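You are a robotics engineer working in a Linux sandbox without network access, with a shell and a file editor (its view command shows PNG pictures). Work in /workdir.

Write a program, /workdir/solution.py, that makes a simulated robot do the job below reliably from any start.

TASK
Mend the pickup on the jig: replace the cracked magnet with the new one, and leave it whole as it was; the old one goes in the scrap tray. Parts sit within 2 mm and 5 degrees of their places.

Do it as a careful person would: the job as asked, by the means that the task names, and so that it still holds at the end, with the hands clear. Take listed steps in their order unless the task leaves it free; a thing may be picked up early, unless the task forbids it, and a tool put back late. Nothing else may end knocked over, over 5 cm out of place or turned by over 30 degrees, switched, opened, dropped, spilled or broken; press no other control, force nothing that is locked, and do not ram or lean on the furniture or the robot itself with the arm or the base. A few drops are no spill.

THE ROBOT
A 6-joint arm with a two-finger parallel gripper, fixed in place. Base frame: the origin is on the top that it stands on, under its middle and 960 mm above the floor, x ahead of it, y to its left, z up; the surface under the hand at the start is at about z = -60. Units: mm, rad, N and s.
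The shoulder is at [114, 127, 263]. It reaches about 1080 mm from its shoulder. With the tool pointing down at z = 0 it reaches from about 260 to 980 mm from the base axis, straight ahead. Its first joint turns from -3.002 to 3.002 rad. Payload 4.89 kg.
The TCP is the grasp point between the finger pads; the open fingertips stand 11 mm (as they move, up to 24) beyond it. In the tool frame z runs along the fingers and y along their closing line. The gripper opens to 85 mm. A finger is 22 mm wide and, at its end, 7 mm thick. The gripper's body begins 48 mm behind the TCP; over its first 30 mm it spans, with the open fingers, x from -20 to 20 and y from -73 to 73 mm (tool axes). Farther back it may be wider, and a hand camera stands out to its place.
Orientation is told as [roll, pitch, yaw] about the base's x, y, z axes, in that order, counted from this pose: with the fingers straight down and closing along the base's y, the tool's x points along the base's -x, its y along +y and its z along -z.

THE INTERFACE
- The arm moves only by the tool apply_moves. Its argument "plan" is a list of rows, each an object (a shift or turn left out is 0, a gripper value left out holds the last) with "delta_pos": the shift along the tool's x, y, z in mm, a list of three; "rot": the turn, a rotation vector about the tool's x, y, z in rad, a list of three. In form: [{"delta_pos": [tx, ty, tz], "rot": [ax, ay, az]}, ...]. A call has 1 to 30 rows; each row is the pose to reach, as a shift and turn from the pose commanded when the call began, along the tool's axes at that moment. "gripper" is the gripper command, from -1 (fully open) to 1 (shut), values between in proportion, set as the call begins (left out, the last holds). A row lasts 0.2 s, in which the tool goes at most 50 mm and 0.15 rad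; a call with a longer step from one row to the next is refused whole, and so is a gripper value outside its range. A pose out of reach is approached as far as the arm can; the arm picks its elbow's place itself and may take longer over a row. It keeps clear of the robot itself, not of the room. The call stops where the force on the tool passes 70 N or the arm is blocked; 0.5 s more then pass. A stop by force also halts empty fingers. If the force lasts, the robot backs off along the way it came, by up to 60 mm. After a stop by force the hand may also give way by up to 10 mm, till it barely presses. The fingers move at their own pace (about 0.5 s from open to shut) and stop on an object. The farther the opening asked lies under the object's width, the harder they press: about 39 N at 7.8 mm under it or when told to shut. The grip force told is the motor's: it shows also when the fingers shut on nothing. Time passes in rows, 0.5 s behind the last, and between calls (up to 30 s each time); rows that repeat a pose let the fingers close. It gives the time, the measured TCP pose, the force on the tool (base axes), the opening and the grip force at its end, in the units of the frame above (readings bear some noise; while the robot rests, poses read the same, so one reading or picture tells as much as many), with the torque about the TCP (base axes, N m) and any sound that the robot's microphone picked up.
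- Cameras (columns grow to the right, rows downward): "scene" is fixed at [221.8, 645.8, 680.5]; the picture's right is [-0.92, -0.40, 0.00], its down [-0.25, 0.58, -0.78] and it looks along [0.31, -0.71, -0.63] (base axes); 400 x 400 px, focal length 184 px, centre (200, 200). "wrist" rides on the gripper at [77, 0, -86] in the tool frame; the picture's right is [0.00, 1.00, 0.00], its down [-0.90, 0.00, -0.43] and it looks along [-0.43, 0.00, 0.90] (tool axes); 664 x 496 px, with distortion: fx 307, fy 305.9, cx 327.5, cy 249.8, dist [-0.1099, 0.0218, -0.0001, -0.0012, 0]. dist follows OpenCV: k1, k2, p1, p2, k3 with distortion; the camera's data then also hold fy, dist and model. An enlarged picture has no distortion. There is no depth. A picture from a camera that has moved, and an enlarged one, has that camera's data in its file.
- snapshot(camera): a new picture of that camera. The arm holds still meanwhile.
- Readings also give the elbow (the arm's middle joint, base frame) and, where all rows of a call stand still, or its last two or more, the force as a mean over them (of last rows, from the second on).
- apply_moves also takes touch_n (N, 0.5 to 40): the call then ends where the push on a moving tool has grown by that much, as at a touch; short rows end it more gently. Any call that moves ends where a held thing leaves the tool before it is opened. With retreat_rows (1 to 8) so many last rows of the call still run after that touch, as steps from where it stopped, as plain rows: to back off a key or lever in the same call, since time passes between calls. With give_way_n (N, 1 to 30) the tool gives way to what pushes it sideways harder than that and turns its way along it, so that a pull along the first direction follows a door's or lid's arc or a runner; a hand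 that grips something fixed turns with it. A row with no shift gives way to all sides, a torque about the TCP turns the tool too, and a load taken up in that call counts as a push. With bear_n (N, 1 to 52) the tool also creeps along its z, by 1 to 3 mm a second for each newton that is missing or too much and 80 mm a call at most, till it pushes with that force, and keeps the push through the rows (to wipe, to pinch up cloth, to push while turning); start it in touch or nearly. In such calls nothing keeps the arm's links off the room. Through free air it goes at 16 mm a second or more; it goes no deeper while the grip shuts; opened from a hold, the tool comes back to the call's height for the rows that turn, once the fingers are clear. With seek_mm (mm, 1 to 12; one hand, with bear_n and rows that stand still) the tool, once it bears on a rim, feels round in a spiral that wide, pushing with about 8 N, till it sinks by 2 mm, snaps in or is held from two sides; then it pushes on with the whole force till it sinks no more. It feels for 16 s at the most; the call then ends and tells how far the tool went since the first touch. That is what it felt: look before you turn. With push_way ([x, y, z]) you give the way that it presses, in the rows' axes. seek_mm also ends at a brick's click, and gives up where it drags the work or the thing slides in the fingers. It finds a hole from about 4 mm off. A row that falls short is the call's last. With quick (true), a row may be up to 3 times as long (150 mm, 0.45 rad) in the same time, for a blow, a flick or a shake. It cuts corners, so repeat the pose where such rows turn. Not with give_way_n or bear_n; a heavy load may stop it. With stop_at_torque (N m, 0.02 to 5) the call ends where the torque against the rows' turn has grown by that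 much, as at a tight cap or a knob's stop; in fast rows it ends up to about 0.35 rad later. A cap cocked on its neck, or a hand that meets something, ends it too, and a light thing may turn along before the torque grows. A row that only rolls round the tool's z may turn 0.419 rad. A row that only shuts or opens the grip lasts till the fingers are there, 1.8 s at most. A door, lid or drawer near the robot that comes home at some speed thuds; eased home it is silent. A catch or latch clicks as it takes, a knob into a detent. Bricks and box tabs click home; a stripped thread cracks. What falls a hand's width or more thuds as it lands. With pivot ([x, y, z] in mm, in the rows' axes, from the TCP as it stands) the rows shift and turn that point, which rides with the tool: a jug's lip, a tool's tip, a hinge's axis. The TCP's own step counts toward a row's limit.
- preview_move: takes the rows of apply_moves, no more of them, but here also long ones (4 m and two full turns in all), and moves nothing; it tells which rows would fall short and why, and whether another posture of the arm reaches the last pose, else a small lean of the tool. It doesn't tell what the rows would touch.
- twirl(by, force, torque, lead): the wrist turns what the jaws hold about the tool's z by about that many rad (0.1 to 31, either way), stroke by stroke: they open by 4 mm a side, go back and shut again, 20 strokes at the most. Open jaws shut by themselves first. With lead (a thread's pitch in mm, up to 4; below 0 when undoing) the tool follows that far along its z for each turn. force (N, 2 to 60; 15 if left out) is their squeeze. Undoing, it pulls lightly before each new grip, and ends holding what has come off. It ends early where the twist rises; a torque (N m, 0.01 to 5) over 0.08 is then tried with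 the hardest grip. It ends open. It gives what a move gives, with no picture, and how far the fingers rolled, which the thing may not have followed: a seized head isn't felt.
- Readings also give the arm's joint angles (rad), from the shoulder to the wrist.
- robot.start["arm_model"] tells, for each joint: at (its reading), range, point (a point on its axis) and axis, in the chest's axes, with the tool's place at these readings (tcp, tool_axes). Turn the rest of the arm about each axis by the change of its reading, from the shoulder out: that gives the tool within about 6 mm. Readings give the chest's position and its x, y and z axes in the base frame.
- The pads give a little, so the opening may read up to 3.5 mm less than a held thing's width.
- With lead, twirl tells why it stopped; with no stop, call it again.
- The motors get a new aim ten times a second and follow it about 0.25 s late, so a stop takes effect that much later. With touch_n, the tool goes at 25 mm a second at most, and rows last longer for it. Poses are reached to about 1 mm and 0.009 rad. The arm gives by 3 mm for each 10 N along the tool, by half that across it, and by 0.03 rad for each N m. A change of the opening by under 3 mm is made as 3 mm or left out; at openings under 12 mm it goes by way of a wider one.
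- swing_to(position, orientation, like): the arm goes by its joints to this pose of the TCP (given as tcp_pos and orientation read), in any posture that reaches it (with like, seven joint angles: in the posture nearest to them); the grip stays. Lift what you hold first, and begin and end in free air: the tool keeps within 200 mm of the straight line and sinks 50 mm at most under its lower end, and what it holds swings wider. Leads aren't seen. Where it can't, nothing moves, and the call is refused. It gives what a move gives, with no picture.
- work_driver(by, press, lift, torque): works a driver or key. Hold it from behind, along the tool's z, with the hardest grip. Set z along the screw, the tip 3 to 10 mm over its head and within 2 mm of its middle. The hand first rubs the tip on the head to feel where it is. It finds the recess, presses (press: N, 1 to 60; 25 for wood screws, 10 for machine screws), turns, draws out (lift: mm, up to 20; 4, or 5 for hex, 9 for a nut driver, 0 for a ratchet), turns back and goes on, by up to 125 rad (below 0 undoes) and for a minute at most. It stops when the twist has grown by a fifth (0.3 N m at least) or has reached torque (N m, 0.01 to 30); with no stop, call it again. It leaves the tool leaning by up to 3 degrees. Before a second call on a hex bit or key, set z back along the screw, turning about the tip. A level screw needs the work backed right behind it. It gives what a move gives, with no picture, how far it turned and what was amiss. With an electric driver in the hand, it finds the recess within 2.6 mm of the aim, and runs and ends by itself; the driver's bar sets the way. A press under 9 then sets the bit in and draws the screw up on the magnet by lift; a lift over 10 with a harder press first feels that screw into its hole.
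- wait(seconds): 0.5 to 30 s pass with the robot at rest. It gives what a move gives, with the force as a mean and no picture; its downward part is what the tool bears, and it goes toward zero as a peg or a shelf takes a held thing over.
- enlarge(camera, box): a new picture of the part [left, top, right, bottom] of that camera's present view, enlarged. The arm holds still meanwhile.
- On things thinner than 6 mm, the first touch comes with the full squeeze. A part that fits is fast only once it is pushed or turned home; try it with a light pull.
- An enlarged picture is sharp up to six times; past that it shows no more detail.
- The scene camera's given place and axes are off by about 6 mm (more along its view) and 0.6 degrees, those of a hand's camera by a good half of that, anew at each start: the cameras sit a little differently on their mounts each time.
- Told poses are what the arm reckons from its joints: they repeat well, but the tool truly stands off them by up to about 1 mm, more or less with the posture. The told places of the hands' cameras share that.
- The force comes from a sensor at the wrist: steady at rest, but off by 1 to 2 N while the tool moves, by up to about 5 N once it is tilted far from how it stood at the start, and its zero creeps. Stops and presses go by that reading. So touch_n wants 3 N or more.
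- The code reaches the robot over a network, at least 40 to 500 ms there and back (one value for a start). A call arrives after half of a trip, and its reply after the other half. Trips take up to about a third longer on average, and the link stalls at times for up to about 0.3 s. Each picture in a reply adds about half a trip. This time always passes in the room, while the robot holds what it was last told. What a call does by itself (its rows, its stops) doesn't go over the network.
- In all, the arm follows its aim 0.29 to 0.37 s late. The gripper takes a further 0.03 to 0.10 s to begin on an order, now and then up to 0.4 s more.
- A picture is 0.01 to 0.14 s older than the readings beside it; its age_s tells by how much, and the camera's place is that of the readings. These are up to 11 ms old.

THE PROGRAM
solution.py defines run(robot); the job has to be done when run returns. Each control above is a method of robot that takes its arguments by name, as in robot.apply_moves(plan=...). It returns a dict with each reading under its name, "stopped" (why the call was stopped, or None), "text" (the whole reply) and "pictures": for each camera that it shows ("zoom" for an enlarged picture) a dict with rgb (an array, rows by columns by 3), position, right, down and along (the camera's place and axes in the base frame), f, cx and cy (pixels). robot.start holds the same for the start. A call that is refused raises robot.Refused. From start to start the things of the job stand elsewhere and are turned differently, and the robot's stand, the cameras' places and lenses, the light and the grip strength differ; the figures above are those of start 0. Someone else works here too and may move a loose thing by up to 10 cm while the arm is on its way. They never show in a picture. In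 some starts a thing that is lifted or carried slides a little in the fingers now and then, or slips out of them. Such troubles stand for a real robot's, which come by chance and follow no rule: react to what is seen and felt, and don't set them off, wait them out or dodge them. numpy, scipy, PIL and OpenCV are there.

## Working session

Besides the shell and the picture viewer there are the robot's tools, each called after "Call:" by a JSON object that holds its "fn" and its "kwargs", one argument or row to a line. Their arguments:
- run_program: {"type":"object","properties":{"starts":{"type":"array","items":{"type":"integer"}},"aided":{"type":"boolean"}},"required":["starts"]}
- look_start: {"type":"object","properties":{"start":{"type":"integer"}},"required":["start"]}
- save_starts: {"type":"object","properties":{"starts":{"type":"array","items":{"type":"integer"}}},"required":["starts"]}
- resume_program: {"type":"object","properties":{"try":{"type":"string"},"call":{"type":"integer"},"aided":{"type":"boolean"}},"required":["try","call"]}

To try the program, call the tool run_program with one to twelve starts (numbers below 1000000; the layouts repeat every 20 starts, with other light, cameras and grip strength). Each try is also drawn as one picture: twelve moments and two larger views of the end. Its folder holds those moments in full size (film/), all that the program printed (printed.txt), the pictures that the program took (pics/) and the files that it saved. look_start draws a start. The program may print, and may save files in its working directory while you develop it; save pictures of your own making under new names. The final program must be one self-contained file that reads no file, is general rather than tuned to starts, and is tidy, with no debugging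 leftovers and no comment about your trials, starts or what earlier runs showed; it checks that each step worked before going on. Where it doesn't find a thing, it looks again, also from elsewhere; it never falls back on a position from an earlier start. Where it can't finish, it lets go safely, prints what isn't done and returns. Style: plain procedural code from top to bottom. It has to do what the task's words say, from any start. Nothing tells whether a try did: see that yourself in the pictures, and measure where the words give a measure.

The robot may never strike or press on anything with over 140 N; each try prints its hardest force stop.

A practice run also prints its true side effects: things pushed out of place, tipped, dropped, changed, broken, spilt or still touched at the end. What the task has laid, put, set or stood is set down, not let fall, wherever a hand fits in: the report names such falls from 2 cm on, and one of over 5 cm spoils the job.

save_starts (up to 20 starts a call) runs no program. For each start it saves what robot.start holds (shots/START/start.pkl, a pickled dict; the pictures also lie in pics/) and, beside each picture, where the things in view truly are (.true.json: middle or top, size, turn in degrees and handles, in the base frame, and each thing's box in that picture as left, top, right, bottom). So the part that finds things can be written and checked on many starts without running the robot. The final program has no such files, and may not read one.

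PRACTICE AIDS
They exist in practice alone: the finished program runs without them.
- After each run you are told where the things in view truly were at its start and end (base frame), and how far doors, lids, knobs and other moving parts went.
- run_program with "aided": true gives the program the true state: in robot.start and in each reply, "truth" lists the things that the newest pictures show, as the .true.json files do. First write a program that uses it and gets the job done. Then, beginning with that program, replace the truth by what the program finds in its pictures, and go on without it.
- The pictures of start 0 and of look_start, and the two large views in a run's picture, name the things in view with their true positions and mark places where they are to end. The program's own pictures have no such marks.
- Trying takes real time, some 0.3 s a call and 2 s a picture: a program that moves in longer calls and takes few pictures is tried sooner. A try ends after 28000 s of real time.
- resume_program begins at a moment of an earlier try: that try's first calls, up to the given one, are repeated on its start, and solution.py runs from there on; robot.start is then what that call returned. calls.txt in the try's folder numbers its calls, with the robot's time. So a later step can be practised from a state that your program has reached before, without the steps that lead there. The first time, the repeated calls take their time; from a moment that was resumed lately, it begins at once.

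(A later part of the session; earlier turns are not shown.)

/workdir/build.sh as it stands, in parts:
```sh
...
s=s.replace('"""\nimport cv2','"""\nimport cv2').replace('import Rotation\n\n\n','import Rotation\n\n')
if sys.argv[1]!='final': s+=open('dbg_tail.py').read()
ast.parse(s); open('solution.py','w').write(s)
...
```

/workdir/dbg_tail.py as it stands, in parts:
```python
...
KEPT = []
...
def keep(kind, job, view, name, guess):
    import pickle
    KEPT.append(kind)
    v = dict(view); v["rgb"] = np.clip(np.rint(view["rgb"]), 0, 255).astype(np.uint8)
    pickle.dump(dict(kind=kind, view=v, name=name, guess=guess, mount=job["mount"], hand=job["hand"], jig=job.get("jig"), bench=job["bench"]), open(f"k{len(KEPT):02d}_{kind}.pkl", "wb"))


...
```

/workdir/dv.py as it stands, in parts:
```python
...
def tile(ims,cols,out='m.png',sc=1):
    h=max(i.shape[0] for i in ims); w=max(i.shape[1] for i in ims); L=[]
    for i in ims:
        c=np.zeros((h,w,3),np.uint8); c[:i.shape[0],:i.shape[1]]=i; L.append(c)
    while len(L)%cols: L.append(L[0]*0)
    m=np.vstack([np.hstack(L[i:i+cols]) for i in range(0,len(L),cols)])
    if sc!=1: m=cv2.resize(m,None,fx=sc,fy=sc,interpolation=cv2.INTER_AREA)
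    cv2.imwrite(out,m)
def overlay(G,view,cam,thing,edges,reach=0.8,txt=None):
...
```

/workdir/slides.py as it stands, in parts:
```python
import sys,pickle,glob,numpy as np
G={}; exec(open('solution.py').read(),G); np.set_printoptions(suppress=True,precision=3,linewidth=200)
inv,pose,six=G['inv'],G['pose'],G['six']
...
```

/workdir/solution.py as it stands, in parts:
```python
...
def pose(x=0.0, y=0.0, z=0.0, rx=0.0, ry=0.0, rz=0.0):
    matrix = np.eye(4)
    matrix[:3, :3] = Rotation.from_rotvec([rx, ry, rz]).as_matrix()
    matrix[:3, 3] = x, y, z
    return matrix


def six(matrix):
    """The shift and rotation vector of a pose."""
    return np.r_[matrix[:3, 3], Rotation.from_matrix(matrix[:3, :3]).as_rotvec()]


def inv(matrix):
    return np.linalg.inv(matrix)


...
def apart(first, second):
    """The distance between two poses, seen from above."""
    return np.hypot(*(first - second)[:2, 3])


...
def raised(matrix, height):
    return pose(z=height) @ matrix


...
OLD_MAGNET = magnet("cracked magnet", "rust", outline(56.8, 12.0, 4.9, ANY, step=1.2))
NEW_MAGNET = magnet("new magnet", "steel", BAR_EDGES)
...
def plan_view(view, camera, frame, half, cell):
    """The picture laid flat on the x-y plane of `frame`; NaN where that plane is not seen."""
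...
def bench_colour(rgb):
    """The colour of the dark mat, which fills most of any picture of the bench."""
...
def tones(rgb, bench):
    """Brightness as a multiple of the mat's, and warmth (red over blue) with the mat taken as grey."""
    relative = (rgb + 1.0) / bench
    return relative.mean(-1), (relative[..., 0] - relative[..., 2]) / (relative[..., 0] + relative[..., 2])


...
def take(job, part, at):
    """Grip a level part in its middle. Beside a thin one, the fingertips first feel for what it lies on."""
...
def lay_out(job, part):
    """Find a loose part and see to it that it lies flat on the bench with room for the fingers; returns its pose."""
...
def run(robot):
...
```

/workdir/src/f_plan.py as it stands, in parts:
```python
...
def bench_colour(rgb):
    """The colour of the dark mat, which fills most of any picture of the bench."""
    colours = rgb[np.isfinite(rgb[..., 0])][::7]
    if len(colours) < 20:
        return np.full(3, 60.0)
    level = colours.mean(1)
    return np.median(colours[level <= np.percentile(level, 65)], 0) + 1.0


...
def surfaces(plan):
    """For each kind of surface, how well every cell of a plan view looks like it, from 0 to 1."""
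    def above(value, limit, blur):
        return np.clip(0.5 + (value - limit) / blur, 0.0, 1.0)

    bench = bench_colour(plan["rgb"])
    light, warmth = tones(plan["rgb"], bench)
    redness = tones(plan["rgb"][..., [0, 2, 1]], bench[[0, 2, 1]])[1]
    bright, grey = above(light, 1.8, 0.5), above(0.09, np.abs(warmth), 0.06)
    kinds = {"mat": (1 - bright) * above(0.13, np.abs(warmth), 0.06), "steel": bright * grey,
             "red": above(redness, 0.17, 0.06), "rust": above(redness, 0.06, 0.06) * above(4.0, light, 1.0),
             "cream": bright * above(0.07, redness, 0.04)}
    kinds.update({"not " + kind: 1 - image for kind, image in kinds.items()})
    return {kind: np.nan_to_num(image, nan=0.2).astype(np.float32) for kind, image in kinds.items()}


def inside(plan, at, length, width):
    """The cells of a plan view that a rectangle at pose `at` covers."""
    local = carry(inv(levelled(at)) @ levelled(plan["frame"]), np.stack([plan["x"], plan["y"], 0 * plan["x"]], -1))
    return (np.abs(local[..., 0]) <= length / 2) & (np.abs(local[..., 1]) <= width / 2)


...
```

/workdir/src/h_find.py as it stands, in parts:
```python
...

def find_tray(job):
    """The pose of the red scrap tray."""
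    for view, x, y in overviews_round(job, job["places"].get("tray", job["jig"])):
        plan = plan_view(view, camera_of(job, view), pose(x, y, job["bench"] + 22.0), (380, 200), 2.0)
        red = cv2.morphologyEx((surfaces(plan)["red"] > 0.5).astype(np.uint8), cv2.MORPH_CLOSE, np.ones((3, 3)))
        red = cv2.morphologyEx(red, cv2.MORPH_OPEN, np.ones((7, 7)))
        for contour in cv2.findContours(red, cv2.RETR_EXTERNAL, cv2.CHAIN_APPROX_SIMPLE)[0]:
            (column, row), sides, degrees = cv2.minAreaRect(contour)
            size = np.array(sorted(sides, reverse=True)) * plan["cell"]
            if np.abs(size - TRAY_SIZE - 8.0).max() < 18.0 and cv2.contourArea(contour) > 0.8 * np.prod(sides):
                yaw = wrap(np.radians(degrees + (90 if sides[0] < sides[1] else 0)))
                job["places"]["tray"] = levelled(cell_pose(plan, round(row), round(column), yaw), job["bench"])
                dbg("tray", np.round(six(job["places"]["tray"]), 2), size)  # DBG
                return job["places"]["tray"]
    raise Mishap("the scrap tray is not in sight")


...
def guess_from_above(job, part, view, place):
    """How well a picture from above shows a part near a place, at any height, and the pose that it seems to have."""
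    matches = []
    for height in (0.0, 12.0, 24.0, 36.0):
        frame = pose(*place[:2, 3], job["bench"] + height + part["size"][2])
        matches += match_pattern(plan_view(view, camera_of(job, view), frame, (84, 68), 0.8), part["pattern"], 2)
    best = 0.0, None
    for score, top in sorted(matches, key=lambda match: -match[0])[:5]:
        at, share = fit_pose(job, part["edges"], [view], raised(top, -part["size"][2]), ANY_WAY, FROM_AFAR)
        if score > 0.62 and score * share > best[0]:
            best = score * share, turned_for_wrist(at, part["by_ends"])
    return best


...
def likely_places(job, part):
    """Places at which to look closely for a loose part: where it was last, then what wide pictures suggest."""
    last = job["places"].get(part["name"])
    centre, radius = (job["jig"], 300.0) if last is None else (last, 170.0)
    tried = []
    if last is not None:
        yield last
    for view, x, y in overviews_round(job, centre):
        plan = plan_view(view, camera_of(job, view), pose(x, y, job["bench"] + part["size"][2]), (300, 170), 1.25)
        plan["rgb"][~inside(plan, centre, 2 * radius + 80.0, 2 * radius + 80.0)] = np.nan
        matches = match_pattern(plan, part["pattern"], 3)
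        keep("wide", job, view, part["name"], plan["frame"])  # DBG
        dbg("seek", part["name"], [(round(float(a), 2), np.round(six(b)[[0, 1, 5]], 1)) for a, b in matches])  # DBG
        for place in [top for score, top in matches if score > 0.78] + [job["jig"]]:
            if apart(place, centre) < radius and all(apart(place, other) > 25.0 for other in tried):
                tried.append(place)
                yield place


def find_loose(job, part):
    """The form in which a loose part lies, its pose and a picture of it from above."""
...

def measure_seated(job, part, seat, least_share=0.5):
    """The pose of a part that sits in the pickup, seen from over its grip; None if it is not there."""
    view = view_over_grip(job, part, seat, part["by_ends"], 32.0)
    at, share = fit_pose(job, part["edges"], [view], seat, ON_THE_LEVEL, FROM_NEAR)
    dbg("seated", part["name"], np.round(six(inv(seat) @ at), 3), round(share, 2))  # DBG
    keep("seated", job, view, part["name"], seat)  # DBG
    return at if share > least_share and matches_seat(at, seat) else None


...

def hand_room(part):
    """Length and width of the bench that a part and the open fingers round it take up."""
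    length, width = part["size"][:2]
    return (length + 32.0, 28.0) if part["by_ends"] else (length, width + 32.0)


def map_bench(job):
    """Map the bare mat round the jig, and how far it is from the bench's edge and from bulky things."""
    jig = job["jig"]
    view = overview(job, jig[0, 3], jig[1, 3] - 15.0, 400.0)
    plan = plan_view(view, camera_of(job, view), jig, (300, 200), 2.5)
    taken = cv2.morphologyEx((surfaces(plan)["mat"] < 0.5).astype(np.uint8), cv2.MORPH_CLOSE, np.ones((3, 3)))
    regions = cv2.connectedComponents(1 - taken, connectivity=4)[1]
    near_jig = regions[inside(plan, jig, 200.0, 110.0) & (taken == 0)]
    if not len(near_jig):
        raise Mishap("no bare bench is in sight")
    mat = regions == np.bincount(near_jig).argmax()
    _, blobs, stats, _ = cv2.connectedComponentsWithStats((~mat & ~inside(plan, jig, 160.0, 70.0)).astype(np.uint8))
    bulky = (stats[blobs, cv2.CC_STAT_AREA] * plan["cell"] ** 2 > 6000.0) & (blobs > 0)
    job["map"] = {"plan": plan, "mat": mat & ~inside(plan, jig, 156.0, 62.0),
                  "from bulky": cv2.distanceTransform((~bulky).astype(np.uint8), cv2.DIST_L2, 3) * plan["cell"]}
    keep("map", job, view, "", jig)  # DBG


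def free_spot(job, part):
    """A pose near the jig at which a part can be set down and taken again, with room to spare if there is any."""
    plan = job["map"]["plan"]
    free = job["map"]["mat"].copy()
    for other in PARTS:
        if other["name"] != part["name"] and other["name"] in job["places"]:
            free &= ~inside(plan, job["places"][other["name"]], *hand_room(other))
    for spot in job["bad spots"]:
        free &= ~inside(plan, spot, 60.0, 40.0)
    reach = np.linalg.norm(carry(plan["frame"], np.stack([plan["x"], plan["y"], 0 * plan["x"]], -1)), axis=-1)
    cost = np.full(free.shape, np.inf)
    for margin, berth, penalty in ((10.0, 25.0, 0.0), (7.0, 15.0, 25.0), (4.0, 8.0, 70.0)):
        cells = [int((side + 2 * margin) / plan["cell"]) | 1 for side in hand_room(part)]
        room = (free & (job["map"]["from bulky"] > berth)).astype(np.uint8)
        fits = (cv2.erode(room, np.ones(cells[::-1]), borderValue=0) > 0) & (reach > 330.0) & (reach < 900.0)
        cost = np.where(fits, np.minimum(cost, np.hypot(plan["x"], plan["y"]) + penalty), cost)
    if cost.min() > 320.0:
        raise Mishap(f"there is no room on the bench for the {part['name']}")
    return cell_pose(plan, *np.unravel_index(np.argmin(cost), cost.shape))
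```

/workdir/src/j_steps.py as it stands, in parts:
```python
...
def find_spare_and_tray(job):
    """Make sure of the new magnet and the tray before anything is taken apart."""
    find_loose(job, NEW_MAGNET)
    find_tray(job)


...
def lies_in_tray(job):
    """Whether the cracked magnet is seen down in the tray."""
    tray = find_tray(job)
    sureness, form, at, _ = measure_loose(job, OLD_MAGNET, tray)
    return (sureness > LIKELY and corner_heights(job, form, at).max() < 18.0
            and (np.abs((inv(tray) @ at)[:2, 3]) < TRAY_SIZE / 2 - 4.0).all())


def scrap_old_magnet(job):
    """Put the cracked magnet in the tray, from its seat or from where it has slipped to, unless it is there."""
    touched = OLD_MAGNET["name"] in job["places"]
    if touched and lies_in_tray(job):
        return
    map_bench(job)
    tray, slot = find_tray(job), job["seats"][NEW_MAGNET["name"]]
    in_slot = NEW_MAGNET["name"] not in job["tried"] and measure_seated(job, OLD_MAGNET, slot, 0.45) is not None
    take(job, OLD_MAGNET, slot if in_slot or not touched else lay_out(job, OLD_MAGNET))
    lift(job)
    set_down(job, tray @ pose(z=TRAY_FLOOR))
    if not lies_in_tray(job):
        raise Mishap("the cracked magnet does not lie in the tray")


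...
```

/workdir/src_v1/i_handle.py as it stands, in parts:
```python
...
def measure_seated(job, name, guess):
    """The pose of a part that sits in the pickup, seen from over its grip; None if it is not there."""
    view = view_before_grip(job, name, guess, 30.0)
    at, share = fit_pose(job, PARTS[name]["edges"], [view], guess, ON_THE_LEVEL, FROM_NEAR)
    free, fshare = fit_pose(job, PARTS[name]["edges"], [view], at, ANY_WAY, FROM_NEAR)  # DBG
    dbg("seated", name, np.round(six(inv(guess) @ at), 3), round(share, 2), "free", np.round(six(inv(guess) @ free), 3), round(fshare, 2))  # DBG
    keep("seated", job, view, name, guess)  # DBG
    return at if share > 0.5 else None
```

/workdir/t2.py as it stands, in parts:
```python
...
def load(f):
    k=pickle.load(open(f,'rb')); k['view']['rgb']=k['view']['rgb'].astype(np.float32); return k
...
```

```bash
cd /workdir && for s in 13 17; do echo "--- $s"; grep -v '^  move' runs/018_start$s/log.txt | sed -n '/put the cracked/,$p' | head -42 | cut -c1-230; done; grep -B3 'passed its limit\|force on the tool' runs/018_start17/log.txt | head -12 | cut -c1-220; ls runs/018_start13 | head -40
```

```text
--- 13
===== put the cracked magnet in the scrap tray
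tray [500.15 157.82 -59.2    0.     0.    -0.24] [115.44695282  94.58889008]
seated cracked magnet [-0.191 -0.02  -0.     0.     0.    -0.009] 0.58
floor 0.2750005683346739
set down cracked magnet [500.15 157.82 -55.2    0.     0.    -0.24] 0.07499999990477946
tray [498.15 157.82 -59.2    0.     0.    -0.24] [114.96187592  95.07396698]
loose cracked magnet [(0.58, array([546.04, 158.13, -25.98,   0.12,   0.08,   1.33])), (0.22, array([488.05, 197.68, -23.24,  -0.01,   0.05,  -0.18]))]
      True 0.48 (array([551.162, 159.165, -37.747,  -0.153,  -0.112,   1.322]), array([22.6, 20.5, 22.4, 20.3]))
!!!!! the cracked magnet does not lie in the tray
===== put the cracked magnet in the scrap tray
tray [500.15 157.82 -59.2    0.     0.    -0.24] [114.47681427  94.58889008]
loose cracked magnet [(0.56, array([552.52, 160.39, -42.  ,  -0.1 ,  -0.05,   1.32])), (0.15, array([456.72, 171.15, -23.01,  -0.02,  -0.01,   1.09]))]
      True 0.49 (array([550.274, 158.98 , -37.006,   0.011,   0.011,   1.327]), array([22.2, 22.3, 22.1, 22.2]))
tray [500.15 157.82 -59.2    0.     0.    -0.24] [115.44695282  94.58889008]
seated cracked magnet [-1.433  0.766 -0.     0.     0.    -0.008] 0.44
loose cracked magnet [(0.56, array([532.37, 189.47, -38.82,  -0.21,   0.  ,  -0.25])), (0.41, array([487.66, 202.03, -35.31,  -0.01,   0.03,  -0.24]))]
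      True 0.42 (array([534.69 , 191.267, -53.177,   0.176,  -0.019,  -0.245]), array([5. , 7.2, 4.9, 7. ]))
seek cracked magnet [(0.77, array([351.7, 240.3,   0. ])), (0.74, array([481.7, 207.8,  -0.2])), (0.74, array([459.2, 121.6,  -0.3]))]
loose cracked magnet [(0.46, array([606.11, 110.11, -60.31,  -0.02,  -0.03,   1.57])), (0.64, array([672.85, 129.5 , -25.74,  -0.07,  -0.03,  -0.01]))]
      False 0.45 (array([672.607, 126.178, -36.791,  -0.572,   0.001,  -0.002]), array([23.8, 21.1, 23.7, 21. ]))
seek cracked magnet [(0.74, array([441.7, 156.6,   1.4])), (0.74, array([540.4, 196.6,  -0.4])), (0.74, array([547.9, 131.6,   1.2]))]
seek cracked magnet [(0.75, array([351.7, 244.1,  -0. ])), (0.74, array([556.7, 157.8,   1.4])), (0.74, array([457.9, 117.8,  -0.5]))]
seek cracked magnet [(0.77, array([347.9, 240.3,   0. ])), (0.77, array([501.7, 157.8,  -0.2])), (0.76, array([554.2, 131.6,   1. ]))]
seek cracked magnet [(0.73, array([554.2, 161.6,   1.4])), (0.73, array([445.4, 192.8,   1. ])), (0.73, array([546.7, 129.1,   1.3]))]
!!!!! the cracked magnet is not in sight
===== put the cracked magnet in the scrap tray
tray [500.15 157.82 -59.2    0.     0.    -0.24] [115.44696045  95.07395935]
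loose cracked magnet [(0.59, array([552.26, 160.51, -41.32,  -0.1 ,  -0.06,   1.32])), (0.21, array([488.55, 197.84, -22.98,  -0.01,   0.04,  -0.18]))]
      True 0.47 (array([550.238, 159.828, -36.587,   0.006,   0.009,   1.326]), array([22.6, 22.8, 22.5, 22.6]))
tray [500.15 157.82 -59.2    0.     0.    -0.24] [115.44696045  94.58889008]
seated cracked magnet [-1.075 -0.641 -0.     0.     0.     0.009] 0.42
loose cracked magnet [(0.58, array([546.22, 158.  , -25.83,   0.15,   0.11,   1.32])), (0.39, array([530.87, 191.31, -35.15,  -0.02,  -0.03,  -0.25]))]
      True 0.51 (array([550.129, 159.545, -36.508,   0.013,   0.005,   1.328]), array([22.5, 22.7, 22.7, 22.9]))
seek cracked magnet [(0.77, array([350.4, 241.6,  -0. ])), (0.74, array([481.7, 207.8,  -0.2])), (0.74, array([539.2, 194.1,  -0.3]))]
loose cracked magnet [(0.48, array([706.06, 109.85, -59.75,   0.01,   0.01,   1.57])), (0.64, array([673.19, 129.64, -25.63,  -0.06,  -0.02,  -0.  ]))]
      False 0.38 (array([674.111, 131.445, -29.163,   0.052,  -0.011,  -0.003]), array([29.6, 29.9, 30.2, 30.5]))
seek cracked magnet [(0.74, array([441.7, 156.6,   1.4])), (0.74, array([540.4, 196.6,  -0.4])), (0.74, array([547.9, 131.6,   1.2]))]
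seek cracked magnet [(0.75, array([351.7, 244.1,   0. ])), (0.74, array([556.7, 157.8,   1.4])), (0.74, array([457.9, 117.8,  -0.5]))]
seek cracked magnet [(0.77, array([501.7, 157.8,  -0.2])), (0.77, array([347.9, 240.3,   0. ])), (0.75, array([554.2, 131.6,   1. ]))]
seek cracked magnet [(0.73, array([445.4, 192.8,   1. ])), (0.73, array([514.2, 109.1,  -0.1])), (0.73, array([546.7, 129.1,   1.3]))]
!!!!! the cracked magnet is not in sight
===== put the cracked magnet in the scrap tray
--- 17
===== put the cracked magnet in the scrap tray
tray [494.65 141.45 -60.1    0.     0.     0.04] [114.76114655  94.69314575]
seated cracked magnet [ 0.053 -0.026 -0.     0.     0.     0.   ] 0.75
floor 0.17499920383983003
set down cracked magnet [494.65 141.45 -56.1    0.     0.     0.04] 0.4750000016425311
tray [494.65 139.45 -60.1    0.     0.     0.05] [115.0630188   94.90201569]
loose cracked magnet [(0.58, array([541.7 , 131.3 , -24.4 ,  -0.01,   0.02,  -1.53])), (0.11, array([452.51, 150.22, -23.31,  -0.04,   0.  ,   1.34]))]
      True 0.43 (array([545.41 , 126.943, -36.422,  -0.287,   0.343,  -1.493]), array([27.3, 22.6, 24.7, 20. ]))
!!!!! the cracked magnet does not lie in the tray
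===== put the cracked magnet in the scrap tray
tray [494.65 139.45 -60.1    0.     0.     0.  ] [114.  94.]
loose cracked magnet [(0.56, array([452.27, 126.89, -26.49,   0.05,  -0.1 ,  -1.51])), (0.2, array([439.19, 158.07, -60.13,  -0.01,  -0.03,   1.44]))]
      True 0.48 (array([450.659, 125.702, -33.601,   0.355,  -0.345,  -1.498]), array([23.8, 29. , 24. , 29.2]))
tray [494.65 139.45 -60.1    0.     0.     0.  ] [114.  94.]
seated cracked magnet [-1.35   0.615 -0.    -0.     0.    -0.011] 0.41
loose cracked magnet [(0.53, array([449.96, 123.34, -33.58,  -0.03,   0.03,  -1.53])), (0.11, array([452.03, 149.21, -23.42,  -0.01,  -0.  ,   1.35]))]
      True 0.48 (array([450.604, 125.716, -33.69 ,   0.357,  -0.345,  -1.499]), array([23.7, 29. , 23.9, 29.1]))
seek cracked magnet [(0.77, array([445.9, 239.5,   0. ])), (0.76, array([309.6, 192. ,   0. ])), (0.75, array([340.9, 169.5,   1.2]))]
seek cracked magnet [(0.75, array([550.9, 129.5,  -1.6])), (0.74, array([442.1, 125.8,  -1.4])), (0.72, array([463.4, 187. ,   0.1]))]
seek cracked magnet [(0.82, array([365.9, 195.8,   0.8])), (0.81, array([347.1, 187. ,   0.9])), (0.78, array([393.4, 210.8,   0. ]))]
loose cracked magnet [(0.66, array([343.63, 182.16, -63.68,   0.05,  -0.04,   0.01])), (0.56, array([351.09, 190.05, -37.76,  -0.02,  -0.09,   0.01]))]
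!!!!! the arm stopped short: stopped in row 3: the force on the tool passed its limit at 70 N (the readings are from after the stop); the commanded pose is now the measured one
===== put the cracked magnet in the scrap tray
tray [494.65 141.45 -60.1    0.     0.     0.04] [114.84802246  94.86689758]
loose cracked magnet [(0.55, array([542.04, 129.61, -24.29,  -0.02,   0.02,  -1.53])), (0.16, array([475.03, 177.45, -23.54,  -0.03,   0.02,   0.21]))]
      True 0.53 (array([544.832, 131.908, -30.795,  -0.762,   0.725,  -1.401]), array([34.1, 24.3, 34.3, 24.5]))
tray [494.65 141.45 -60.1    0.     0.     0.05] [115.01254272  94.8449173 ]
seated cracked magnet [-1.769  0.594  0.     0.    -0.    -0.01 ] 0.43
loose cracked magnet [(0.57, array([450.99, 149.99, -25.93,   0.12,  -0.02,  -1.55])), (0.14, array([473.77, 174.93, -23.85,  -0.02,  -0.  ,   0.31]))]
      True 0.49 (array([447.314, 152.402, -36.246,  -0.073,   0.069,  -1.526]), array([24.4, 23.3, 24.4, 23.3]))
seek cracked magnet [(0.77, array([447.1, 239.5,   0. ])), (0.76, array([310.9, 193.3,   0. ])), (0.75, array([339.6, 169.5,   1.4]))]
seek cracked magnet [(0.75, array([550.9, 129.5,  -1.6])), (0.74, array([442.1, 124.5,  -1.4])), (0.72, array([463.4, 185.8,   0. ]))]
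seek cracked magnet [(0.83, array([363.4, 194.5,   0.7])), (0.79, array([345.9, 187. ,   0.9])), (0.77, array([494.6, 183.3,   0. ]))]
loose cracked magnet [(0.62, array([367.06, 159.27, -60.98,   0.01,   0.02,  -1.56])), (0.38, array([407.12, 197.91, -35.55,  -0.04,   0.08,   1.55]))]
      True 0.25 (array([366.241, 159.43 , -42.008,   0.022,  -0.036,  -1.564]), array([17.6, 18.1, 18.1, 18.6]))
seek cracked magnet [(0.89, array([344.6, 198.3,  -0.2])), (0.78, array([400.9,  98.3,  -1.6])), (0.77, array([402.1,  72. ,  -1.6]))]
seek cracked magnet [(0.77, array([448.4, 238.3,   0. ])), (0.74, array([515.9, 187. ,  -0. ])), (0.74, array([435.9, 114.5,  -1.1]))]
!!!!! the cracked magnet is not in sight
===== put the cracked magnet in the scrap tray
tray [494.65 139.45 -60.1    0.     0.     0.04] [115.02177429  94.86689758]
loose cracked magnet [(0.48, array([445.44, 118.89, -51.61,   0.14,  -0.3 ,  -1.46])), (0.16, array([473.5 , 179.52, -34.9 ,  -0.02,   0.03,   0.18]))]
tray [494.65 139.45 -60.1    0.     0.     0.04] [114.93489838  94.43252563]
jig 0.94373715 [755.501 111.678 -57.968   0.     -0.      0.003] 1.0
  move [755.501 111.678  45.032   0.      0.      0.003] -> [755.7, 111.2, 45.4] [-0.002, -0.002, 0.0] [-0.1, -0.7, 0.7] 0.0 None 19.3 []
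  move [755.561 111.535  14.032  -0.001  -0.001   0.002] -> [756.0, 111.4, 13.7] [-0.002, -0.002, 0.0] [-0.1, -0.8, 0.3] 0.0 None 21.9 []
  move [755.561 111.535  -9.968  -0.001  -0.001   0.002] -> [756.3, 111.4, 2.9] [-0.002, -0.002, 0.0] [0.5, -0.3, 1.2] 0.0 stopped in row 15: the force on the tool changed by as much  25.7 []
--
  move [754.31  109.702   9.183   0.      0.      0.003] -> [754.1, 109.4, 8.9] [0.0, -0.001, 0.001] [0.7, 0.1, -0.1] 40.3 None 117.5 []
  move [692.653  31.595   9.4    -0.     -0.001   0.002] -> [692.9, 31.5, 9.9] [-0.003, 0.002, 0.002] [0.0, 0.0, -0.1] 40.3 None 120.3 []
  move [692.727  31.567 -28.6    -0.001  -0.      0.002] -> [693.0, 31.7, -27.9] [-0.003, 0.002, 0.002] [-0.1, -0.1, -0.3] 40.3 None 123.3 []
  move [692.727  31.567 -40.6    -0.001  -0.      0.002] -> [692.5, 31.6, -33.4] [-0.001, 0.002, 0.002] [-0.4, -0.5, 0.6] 40.3 stopped in row 8: the force on the tool changed by as much a 125.7 []
--
  move [754.999 100.171   2.683  -0.      0.     -1.566] -> [755.1, 100.0, 2.1] [0.002, 0.0, -1.566] [0.4, 0.2, -0.9] 64.8 None 158.3 []
  move [774.628 164.558   2.2     0.     -0.     -1.567] -> [775.1, 164.9, 1.9] [0.002, 0.0, -1.566] [-0.3, 0.2, -0.2] 64.8 None 160.9 []
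calls.txt
film
film.png
k01_wide.pkl
k02_above.pkl
k03_loose.pkl
k04_loose.pkl
k05_loose.pkl
k06_map.pkl
k07_seated.pkl
k08_map.pkl
k09_seated.pkl
k100_above.pkl
k101_loose.pkl
k102_loose.pkl
k103_loose.pkl
k104_wide.pkl
k105_above.pkl
k106_loose.pkl
k107_loose.pkl
k108_loose.pkl
k109_wide.pkl
k10_map.pkl
k110_wide.pkl
k111_wide.pkl
k112_wide.pkl
k11_seated.pkl
k12_map.pkl
k13_seated.pkl
k14_above.pkl
k15_loose.pkl
k16_loose.pkl
k17_loose.pkl
k18_above.pkl
k19_loose.pkl
k20_loose.pkl
k21_loose.pkl
k22_map.pkl
k23_seated.pkl
k24_above.pkl
```

```bash
cd /workdir && cat > show_k.py <<'P'
import sys,pickle,glob,numpy as np,cv2,dv
G={}; exec(open('solution.py').read(),G)
P={p['name']:p for p in G['PARTS']}
P.update({p['name']+' on edge':p['on edge'] for p in G['PARTS'] if 'on edge' in p})
ims=[]
for f in sys.argv[3:]:
    k=pickle.load(open(f,'rb')); v=k['view']; v['rgb']=v['rgb'].astype(np.float32)
    cam=v['told']@k['mount']
    if k['kind'] in('above','wide','map'):
        im=np.clip(v['rgb'],0,255).astype(np.uint8)[:,:,::-1].copy(); cv2.putText(im,f.replace('runs/','')+' '+k['name'],(3,18),0,0.6,(0,255,255),2); ims.append(im)
    else: ims.append(dv.overlay(G,v,cam,k['guess'],P[k['name']]['edges'],txt=f.replace('runs/','')))
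dv.tile(ims,int(sys.argv[1]),sc=float(sys.argv[2]))
P
python3 - <<'P'
import glob,pickle,subprocess
fs=[]
for s in (13,14,15,16,17,3):
    for f in sorted(glob.glob(f'/workdir/runs/018_start{s}/k*_above.pkl')):
        if pickle.load(open(f,'rb'))['name']=='cracked magnet': fs.append(f[9:]); break
subprocess.run(['python3','show_k.py','3','0.7']+fs)
P
```

```text
(no output)
```

View /workdir/m.png

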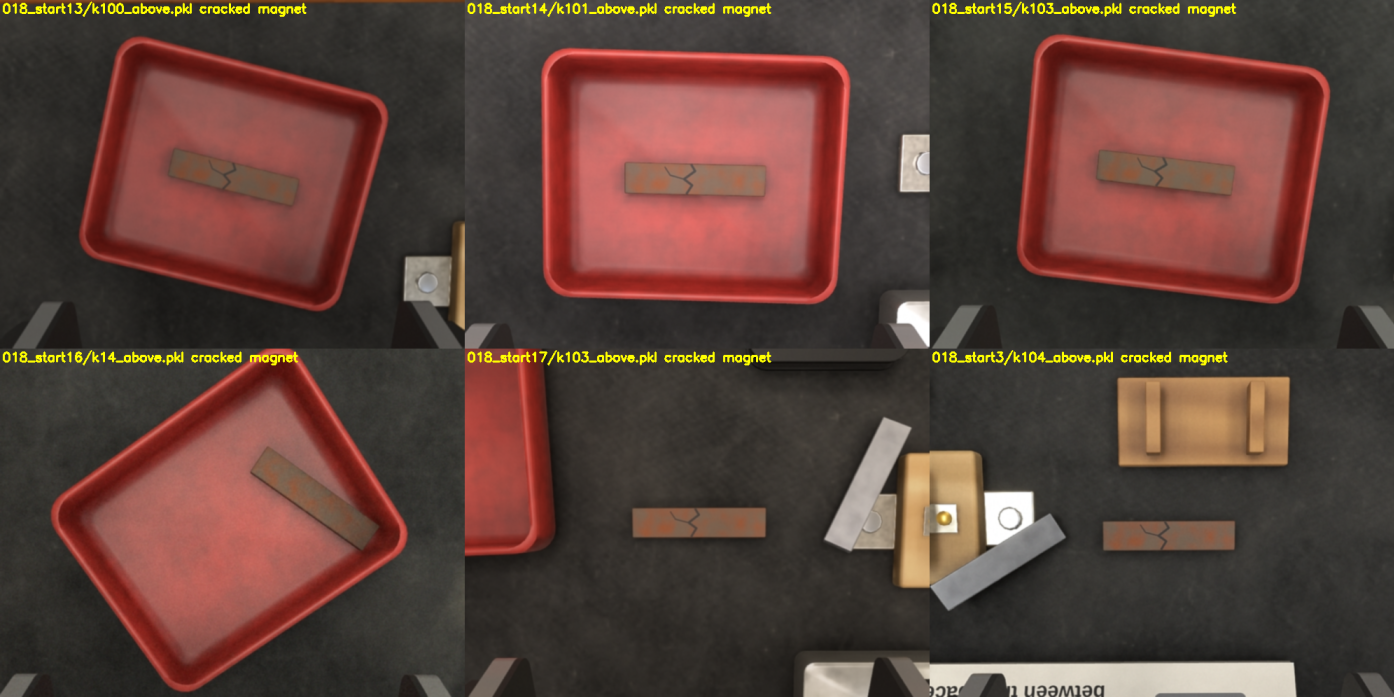

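```bash
cd /workdir && grep -B4 'passed its limit' runs/018_start17/log.txt | grep -v '^!' | head -16 | cut -c1-220; python3 - <<'P'
import glob,pickle,subprocess,re,numpy as np
import solution as S
fs=sorted(glob.glob('runs/018_start17/k*.pkl'),key=lambda f:int(re.search(r'/k(\d+)',f)[1]))
out=[]
for f in fs:
    k=pickle.load(open(f,'rb'))
    if k['kind']=='above' and k['guess'][0,3]<380: out.append(f); print(f,k['guess'][:3,3])
w=[f for f in fs if 'wide' in f][3]
subprocess.run(['python3','show_k.py','2','1',out[0],w])
for f,at in (('018_start13/k100',(499,158,166,9)),('018_start14/k101',(493,54,180,9)),('018_start15/k103',(371,67,173,9)),('018_start16/k14',(525,8,146,9))):
    k=pickle.load(open(f'runs/{f}_above.pkl','rb')); v=k['view']; v['rgb']=v['rgb'].astype(np.float32); cam=v['told']@k['mount']
    pl=S.plan_view(v,cam,S.pose(at[0],at[1],-60+at[3],rz=np.radians(at[2])),(84,68),0.8)
    b=S.bench_colour(pl['rgb']); light,warm=S.tones(pl['rgb'],b); red=S.tones(pl['rgb'][...,[0,2,1]],b[[0,2,1]])[1]
    for nm,m in (('mag',(abs(pl['x'])<22)&(abs(pl['y'])<3)),('floor',(abs(pl['x'])<22)&(abs(pl['y']-18)<5))):
        print(f,nm,b.round(),'light',np.nanpercentile(light[m],[10,50,90]).round(2),'warm',np.nanpercentile(warm[m],[10,50,90]).round(2),'red',np.nanpercentile(red[m],[10,50,90]).round(2))
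for f in ['runs/018_start17/k104_loose.pkl','runs/018_start3/k105_loose.pkl']+[g for s in (13,14,15,16,17,3) for g in glob.glob(f'runs/018_start{s}/k13_seated.pkl')]:
    k=pickle.load(open(f,'rb')); v=k['view']; v['rgb']=v['rgb'].astype(np.float32); cam=v['told']@k['mount']
    pl=S.plan_view(v,cam,S.raised(k['guess'],5),(84,68),0.8)
    b=S.bench_colour(pl['rgb']); light,warm=S.tones(pl['rgb'],b); red=S.tones(pl['rgb'][...,[0,2,1]],b[[0,2,1]])[1]
    for nm,m in (('mag',(abs(pl['x'])<22)&(abs(pl['y'])<3)),('side',(abs(pl['x'])<22)&(abs(pl['y']-24)<2))):
        print(f,k['name'],nm,b.round(),'light',np.nanpercentile(light[m],[10,50,90]).round(2),'warm',np.nanpercentile(warm[m],[10,50,90]).round(2),'red',np.nanpercentile(red[m],[10,50,90]).round(2))
P
```

```text
seek cracked magnet [(0.82, array([365.9, 195.8,   0.8])), (0.81, array([347.1, 187. ,   0.9])), (0.78, array([393.4, 210.8,   0. ]))]
  move [365.865 150.087  43.467   0.      0.325  -1.571] -> [365.7, 149.9, 43.5] [-0.002, 0.323, -1.569] [1.1, 0.3, 1.0] 85.2 None 359.8 []
loose cracked magnet [(0.66, array([343.63, 182.16, -63.68,   0.05,  -0.04,   0.01])), (0.56, array([351.09, 190.05, -37.76,  -0.02,  -0.09,   0.01]))]
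  move [343.625 182.162  24.9     0.      0.     -1.562] -> [343.8, 182.3, 25.2] [0.002, 0.003, -1.562] [0.2, -0.4, 0.3] 85.2 None 366.6 []
  move [343.625 182.162  15.107   0.      0.     -1.562] -> [343.2, 182.1, 19.8] [-0.009, 0.005, -1.562] [1.0, -0.2, 1.4] 85.6 stopped in row 3: the force on the tool passed its limit at  368.0 []
--
seek cracked magnet [(0.83, array([363.4, 194.5,   0.8])), (0.8, array([345.9, 185.8,   0.9])), (0.79, array([393.4, 210.8,   0. ]))]
  move [363.365 148.837  43.467   0.      0.325  -1.571] -> [363.9, 148.8, 43.3] [0.002, 0.324, -1.569] [0.9, 0.0, 1.1] 85.2 None 525.0 []
loose cracked magnet [(0.63, array([344.62, 182.64, -64.23,   0.06,   0.02,   0.  ])), (0.38, array([406.99, 197.9 , -35.6 ,  -0.04,   0.08,   1.55]))]
  move [344.618 182.636  24.9     0.      0.     -1.566] -> [344.8, 182.7, 25.3] [0.0, 0.002, -1.571] [-0.1, -0.6, 0.9] 85.2 None 531.8 []
  move [344.618 182.636  15.107   0.      0.     -1.566] -> [345.1, 182.5, 20.0] [-0.01, 0.004, -1.571] [1.2, 0.1, 2.5] 85.2 stopped in row 3: the force on the tool passed its limit at  533.2 []
--
  move [414.418  72.042  50.129   0.      0.     -1.569] -> [413.9, 71.7, 49.9] [-0.002, -0.002, -1.569] [-0.9, -0.5, 0.2] 85.2 None 662.8 []
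  move [414.418  72.042  45.369   0.      0.      0.002] -> [414.1, 72.0, 45.8] [0.0, -0.002, 0.002] [-0.6, 0.2, 0.7] 85.2 None 668.0 []
      False 0.47 (array([416.487,  64.952, -56.546,  -0.05 ,  -0.044,   1.576]), array([3.8, 3.5, 3.6, 3.3]))
  move [351.121  68.542  24.9     0.      0.      0.01 ] -> [351.5, 68.7, 25.0] [0.002, -0.002, 0.011] [0.1, 0.1, 0.7] 85.2 None 672.0 []
runs/018_start17/k31_above.pkl [365.87948102 195.77037007 -55.1       ]
runs/018_start17/k45_above.pkl [363.37948102 194.52037007 -55.1       ]
runs/018_start17/k58_above.pkl [363.37948102 194.52037007 -55.1       ]
runs/018_start17/k72_above.pkl [363.37948102 194.52037007 -55.1       ]
runs/018_start17/k98_above.pkl [365.87948102 195.77037007 -55.1       ]
018_start13/k100 mag [50. 43. 40.] light [1.88 1.97 2.01] warm [0.09 0.16 0.27] red [0.03 0.08 0.15]
018_start13/k100 floor [50. 43. 40.] light [2.14 2.27 2.33] warm [0.26 0.28 0.3 ] red [0.26 0.28 0.3 ]
018_start14/k101 mag [76. 62. 60.] light [1.75 1.82 1.86] warm [0.06 0.13 0.23] red [0.01 0.05 0.11]
018_start14/k101 floor [76. 62. 60.] light [2.03 2.1  2.16] warm [0.23 0.25 0.26] red [0.22 0.24 0.26]
018_start15/k103 mag [59. 50. 47.] light [1.81 1.91 1.95] warm [0.06 0.13 0.23] red [0.   0.05 0.12]
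018_start15/k103 floor [59. 50. 47.] light [2.08 2.16 2.22] warm [0.24 0.27 0.28] red [0.24 0.26 0.28]
018_start16/k14 mag [62. 55. 50.] light [1.46 1.7  1.8 ] warm [0.11 0.16 0.23] red [0.05 0.09 0.13]
018_start16/k14 floor [62. 55. 50.] light [2.02 2.29 2.39] warm [0.2  0.23 0.25] red [0.21 0.23 0.25]
runs/018_start17/k104_loose.pkl cracked magnet mag [52. 48. 43.] light [2.03 2.09 2.12] warm [0.13 0.2  0.29] red [0.08 0.12 0.18]
runs/018_start17/k104_loose.pkl cracked magnet side [52. 48. 43.] light [1.04 1.14 1.26] warm [-0.01 -0.01  0.  ] red [-0.01 -0.    0.  ]
runs/018_start3/k105_loose.pkl cracked magnet mag [54. 52. 50.] light [1.82 1.91 1.95] warm [0.14 0.2  0.3 ] red [0.08 0.13 0.19]
runs/018_start3/k105_loose.pkl cracked magnet side [54. 52. 50.] light [0.9  0.98 1.03] warm [-0.01 -0.    0.01] red [-0.01 -0.    0.01]
runs/018_start13/k13_seated.pkl cracked magnet mag [34. 33. 30.] light [2.05 2.24 2.32] warm [0.13 0.2  0.29] red [0.08 0.13 0.19]
runs/018_start13/k13_seated.pkl cracked magnet side [34. 33. 30.] light [0.78 2.88 3.27] warm [0.02 0.25 0.27] red [0.01 0.1  0.11]
runs/018_start14/k13_seated.pkl cracked magnet mag [54. 51. 48.] light [1.94 2.05 2.09] warm [0.11 0.18 0.28] red [0.07 0.11 0.18]
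runs/018_start14/k13_seated.pkl cracked magnet side [54. 51. 48.] light [0.81 2.59 3.04] warm [0.01 0.23 0.24] red [0.   0.08 0.09]
runs/018_start15/k13_seated.pkl cracked magnet mag [42. 42. 38.] light [2.   2.1  2.17] warm [0.12 0.19 0.29] red [0.08 0.12 0.19]
runs/018_start15/k13_seated.pkl cracked magnet side [42. 42. 38.] light [0.82 2.79 3.25] warm [0.01 0.24 0.26] red [0.01 0.1  0.1 ]
runs/018_start16/k13_seated.pkl cracked magnet mag [35. 35. 31.] light [1.95 2.12 2.2 ] warm [0.13 0.19 0.31] red [0.08 0.12 0.19]
runs/018_start16/k13_seated.pkl cracked magnet side [35. 35. 31.] light [0.71 2.73 3.21] warm [0.06 0.25 0.27] red [0.02 0.1  0.11]
runs/018_start17/k13_seated.pkl cracked magnet mag [38. 35. 30.] light [1.98 2.06 2.1 ] warm [0.11 0.18 0.27] red [0.08 0.12 0.18]
runs/018_start17/k13_seated.pkl cracked magnet side [38. 35. 30.] light [0.75 2.79 3.19] warm [0.01 0.24 0.25] red [0.01 0.1  0.1 ]
runs/018_start3/k13_seated.pkl cracked magnet mag [38. 37. 35.] light [2.05 2.14 2.19] warm [0.12 0.18 0.28] red [0.07 0.12 0.18]
runs/018_start3/k13_seated.pkl cracked magnet side [38. 37. 35.] light [0.76 2.84 3.22] warm [0.   0.24 0.25] red [0.  0.1 0.1]
```

View /workdir/m.png

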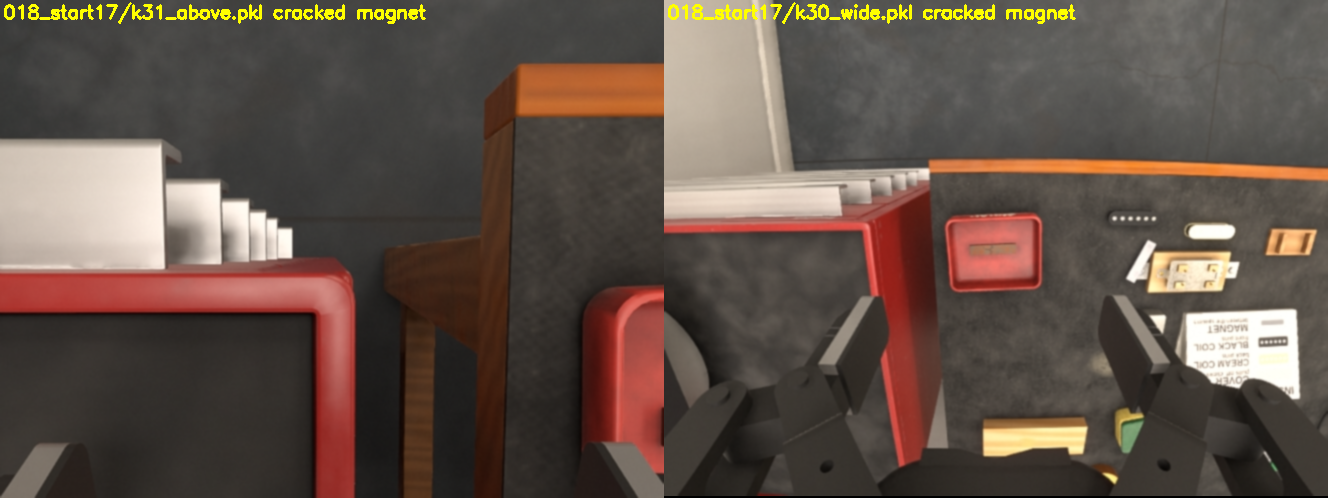

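```bash
cd /workdir && python3 - <<'P'
s=open('src/f_plan.py').read()
s=s.replace('''    colours = rgb[np.isfinite(rgb[..., 0])][::7]
    if len(colours) < 20:''','''    colours = rgb[np.abs(rgb[..., 0] - rgb[..., 1]) < 0.14 * (rgb[..., 0] + rgb[..., 1])][::7]
    if len(colours) < 20:''')
s=s.replace('''"red": above(redness, 0.17, 0.06), "rust": above(redness, 0.06, 0.06) * above(4.0, light, 1.0),
             "cream": bright * above(0.07, redness, 0.04)}''','''"red": above(redness, 0.19, 0.06), "cream": bright * above(0.07, redness, 0.04),
             "rust": above(0.1, np.abs(redness - 0.135), 0.04) * above(0.8, np.abs(light - 2.0), 0.4)}''')
open('src/f_plan.py','w').write(s)

s=open('src/h_find.py').read()
a=s.index('def hand_room'); b=s.index('def free_spot')
block=s[a:b]
room=block[:block.index('def map_bench')]; mp=block[block.index('def map_bench'):]
s=s[:a]+room+s[b:]
mp=mp.replace('''    job["map"] = {"plan": plan, "mat": mat & ~inside(plan, jig, 156.0, 62.0),
''','''    job["map"] = {"plan": plan, "mat": mat & ~inside(plan, jig, 156.0, 62.0),
                  "outline": cv2.convexHull(np.stack([plan["x"][mat], plan["y"][mat]], 1).astype(np.float32)),
''')
mp+='''def on_bench(job, at):
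    """Whether a place lies on the mapped part of the bench."""
    return cv2.pointPolygonTest(job["map"]["outline"], tuple((inv(job["map"]["plan"]["frame"]) @ at)[:2, 3]), False) > 0


'''
s=s.replace('def find_tray(job):',mp+'def find_tray(job):')
s=s.replace("if score > 0.62 and score * share > best[0]:","if score > 0.62 and score * share > best[0] and on_bench(job, at):")
s=s.replace('''            if apart(place, centre) < radius and all(apart(place, other) > 25.0 for other in tried):
''','''            new = all(apart(place, other) > 25.0 for other in tried)
            if new and apart(place, centre) < radius and on_bench(job, place):
''')
open('src/h_find.py','w').write(s)

s=open('src/j_steps.py').read()
s=s.replace('''    find_loose(job, NEW_MAGNET)
    find_tray(job)''','''    map_bench(job)
    find_loose(job, NEW_MAGNET)
    find_tray(job)''')
s=s.replace('''    tray, slot = find_tray(job), job["seats"][NEW_MAGNET["name"]]
    in_slot = NEW_MAGNET["name"] not in job["tried"] and measure_seated(job, OLD_MAGNET, slot, 0.45) is not None
    take(job, OLD_MAGNET, slot if in_slot or not touched else lay_out(job, OLD_MAGNET))
''','''    tray = find_tray(job)
    take(job, OLD_MAGNET, lay_out(job, OLD_MAGNET) if touched else job["seats"][NEW_MAGNET["name"]])
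''')
open('src/j_steps.py','w').write(s)
s=open('src/h_find.py').read()
s=s.replace('def measure_seated(job, part, seat, least_share=0.5):','def measure_seated(job, part, seat):').replace('share > least_share','share > 0.5')
open('src/h_find.py','w').write(s)
s=open('dbg_tail.py').read().replace('k{len(KEPT):02d}','k{len(KEPT):03d}')
open('dbg_tail.py','w').write(s)
P
./build.sh; cat > t3.py <<'P'
import sys,glob,pickle,re,numpy as np,multiprocessing as mp,cv2
cv2.setNumThreads(1)
import solution as S
S.on_bench=lambda job,at:True
P={p['name']:p for p in S.PARTS}
def load(f):
    k=pickle.load(open(f,'rb')); k['view']['rgb']=k['view']['rgb'].astype(np.float32); return k
def one(f):
    k=load(f); job={'mount':k['mount'],'bench':k['bench']}; part=P[k['name']]
    if NAME and k['name']!=NAME: return None
    out=f"{f[5:-10]} {k['name']} at={np.round(k['guess'][:2,3])}"
    for form in [part]+([part['on edge']] if 'on edge' in part else []):
        l,g=S.guess_from_above(job,form,k['view'],k['guess'])
        out+=f" | {l:.2f} {'' if g is None else np.round(S.six(g)[[0,1,2,5]],1)}"
    return out
NAME=sys.argv[1]
if __name__=='__main__':
    T=[]
    for d in sys.argv[3:]:
        T+=sorted(glob.glob(d+'/k*_above.pkl'),key=lambda f:int(re.search(r'/k(\d+)',f)[1]))[:int(sys.argv[2])]
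    with mp.Pool() as p:
        for o in p.imap(one,T):
            if o: print(o)
P
OMP_NUM_THREADS=1 python3 t3.py 'cracked magnet' 7 runs/018_start*
```

```text
018_start13/k14 cracked magnet at=[498. 158.] | 0.91 [500.3 158.2 -53.4  -0.2] | 0.44 [501.2 162.1 -60.7  -0.2]
018_start13/k18 cracked magnet at=[500. 158.] | 0.96 [500.8 158.1 -52.8  -0.2] | 0.44 [501.6 162.  -60.9  -0.2]
018_start13/k24 cracked magnet at=[500. 158.] | 0.94 [500.5 158.2 -53.   -0.2] | 0.44 [501.4 162.1 -61.   -0.2]
018_start13/k29 cracked magnet at=[656. 110.] | 0.00  | 0.27 [659.1 150.4 -47.8   0. ]
018_start13/k37 cracked magnet at=[500. 158.] | 0.97 [500.7 158.5 -52.6  -0.2] | 0.44 [501.6 162.1 -59.8  -0.2]
018_start13/k43 cracked magnet at=[500. 158.] | 0.95 [500.5 158.2 -53.   -0.2] | 0.45 [501.4 162.  -60.7  -0.2]
018_start14/k14 cracked magnet at=[493.  54.] | 0.94 [493.1  54.8 -53.3  -0. ] | 0.44 [493.1  58.4 -61.2  -0. ]
018_start14/k18 cracked magnet at=[493.  52.] | 0.98 [492.9  54.2 -54.1  -0. ] | 0.45 [493.1  58.2 -61.   -0. ]
018_start14/k24 cracked magnet at=[493.  54.] | 0.98 [493.   54.5 -54.1  -0. ] | 0.46 [493.1  58.5 -61.3  -0. ]
018_start14/k29 cracked magnet at=[655.  60.] | 0.00  | 0.68 [657.5  41.4 -28.5   0. ]
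018_start14/k35 cracked magnet at=[521.  95.] | 0.86 [494.5  56.6 -46.   -0. ] | 0.67 [594.6  60.5 -67.    1.5]
018_start14/k39 cracked magnet at=[530. -56.] | 1.00 [530.6 -55.1 -60.5   0. ] | 0.46 [531.  -51.6 -67.1   0. ]
018_start15/k14 cracked magnet at=[371.  67.] | 0.95 [371.9  67.6 -53.1  -0.1] | 0.46 [372.2  70.7 -62.   -0.1]
018_start15/k18 cracked magnet at=[371.  67.] | 0.97 [371.6  67.1 -51.9  -0.1] | 0.46 [372.2  70.6 -61.6  -0.1]
018_start15/k24 cracked magnet at=[371.  67.] | 0.97 [371.8  66.7 -54.4  -0.1] | 0.46 [372.3  70.8 -61.1  -0.1]
018_start15/k30 cracked magnet at=[408. 108.] | 0.92 [371.1  66.8 -56.9  -0.1] | 0.58 [488.5 107.  -35.4   1.6]
018_start15/k34 cracked magnet at=[445. 174.] | 0.99 [445.8 173.8 -60.8  -0. ] | 0.46 [445.  178.  -66.6  -0. ]
018_start15/k38 cracked magnet at=[371.  67.] | 0.96 [370.4  66.4 -54.6  -0.1] | 0.46 [370.8  69.6 -61.9  -0.1]
018_start16/k14 cracked magnet at=[487.  -6.] | 0.94 [522.6   8.3 -55.6  -0.6] | 0.39 [517.2   0.2 -60.8  -0.6]
018_start16/k20 cracked magnet at=[491.  -4.] | 0.95 [522.6   8.3 -55.8  -0.6] | 0.39 [517.3   0.4 -60.8  -0.6]
018_start16/k28 cracked magnet at=[526.  40.] | 0.95 [522.2   8.1 -54.7  -0.6] | 0.29 [524.6  11.6 -62.7  -0.6]
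018_start16/k32 cracked magnet at=[487.  -6.] | 0.94 [522.8   8.3 -55.2  -0.6] | 0.35 [519.5   1.8 -36.3  -0.6]
018_start16/k38 cracked magnet at=[522.   8.] | 0.84 [524.5   7.4 -43.8  -0.6] | 0.36 [524.6   4.  -38.1  -0.6]
018_start16/k44 cracked magnet at=[500.  47.] | 0.78 [522.2   8.8 -53.1  -0.6] | 0.37 [524.2  11.6 -61.1  -0.6]
018_start17/k14 cracked magnet at=[495. 139.] | 0.92 [494.7 141.6 -55.    0. ] | 0.46 [494.4 145.6 -61.8   0. ]
018_start17/k18 cracked magnet at=[495. 139.] | 0.98 [494.9 141.7 -55.1   0. ] | 0.46 [494.7 145.8 -62.2   0. ]
018_start17/k24 cracked magnet at=[495. 142.] | 0.97 [495.  141.7 -54.1   0. ] | 0.47 [494.7 146.1 -61.6   0. ]
018_start17/k31 cracked magnet at=[366. 196.] | 0.24 [343.7 182.4 -61.3  -0. ] | 0.25 [322.1 187.9 -48.7   0.1]
018_start17/k32 cracked magnet at=[495. 141.] | 0.95 [495.  141.8 -54.7   0. ] | 0.46 [494.7 146.1 -62.3   0. ]
018_start17/k38 cracked magnet at=[495. 142.] | 0.89 [494.5 143.1 -53.5   0. ] | 0.46 [494.2 146.  -62.1   0. ]
018_start3/k14 cracked magnet at=[389.  99.] | 0.98 [389.3  99.1 -55.1   0.2] | 0.46 [388.5 102.4 -62.1   0.2]
018_start3/k18 cracked magnet at=[391.  99.] | 0.95 [389.3  99.5 -54.6   0.2] | 0.46 [388.6 102.4 -61.7   0.2]
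018_start3/k24 cracked magnet at=[390.  98.] | 0.96 [389.5  99.2 -54.8   0.2] | 0.45 [388.6 102.5 -61.7   0.2]
018_start3/k29 cracked magnet at=[555. 111.] | 0.00  | 0.67 [560.2  89.5 -35.6  -0. ]
018_start3/k38 cracked magnet at=[430.  58.] | 0.97 [389.6  98.8 -54.4   0.2] | 0.81 [493.4 110.4 -65.2   1.5]
018_start3/k42 cracked magnet at=[404. 146.] | 0.69 [389.8  97.8 -58.8   0.2] | 0.46 [389.7 102.3 -62.9   0.3]
```

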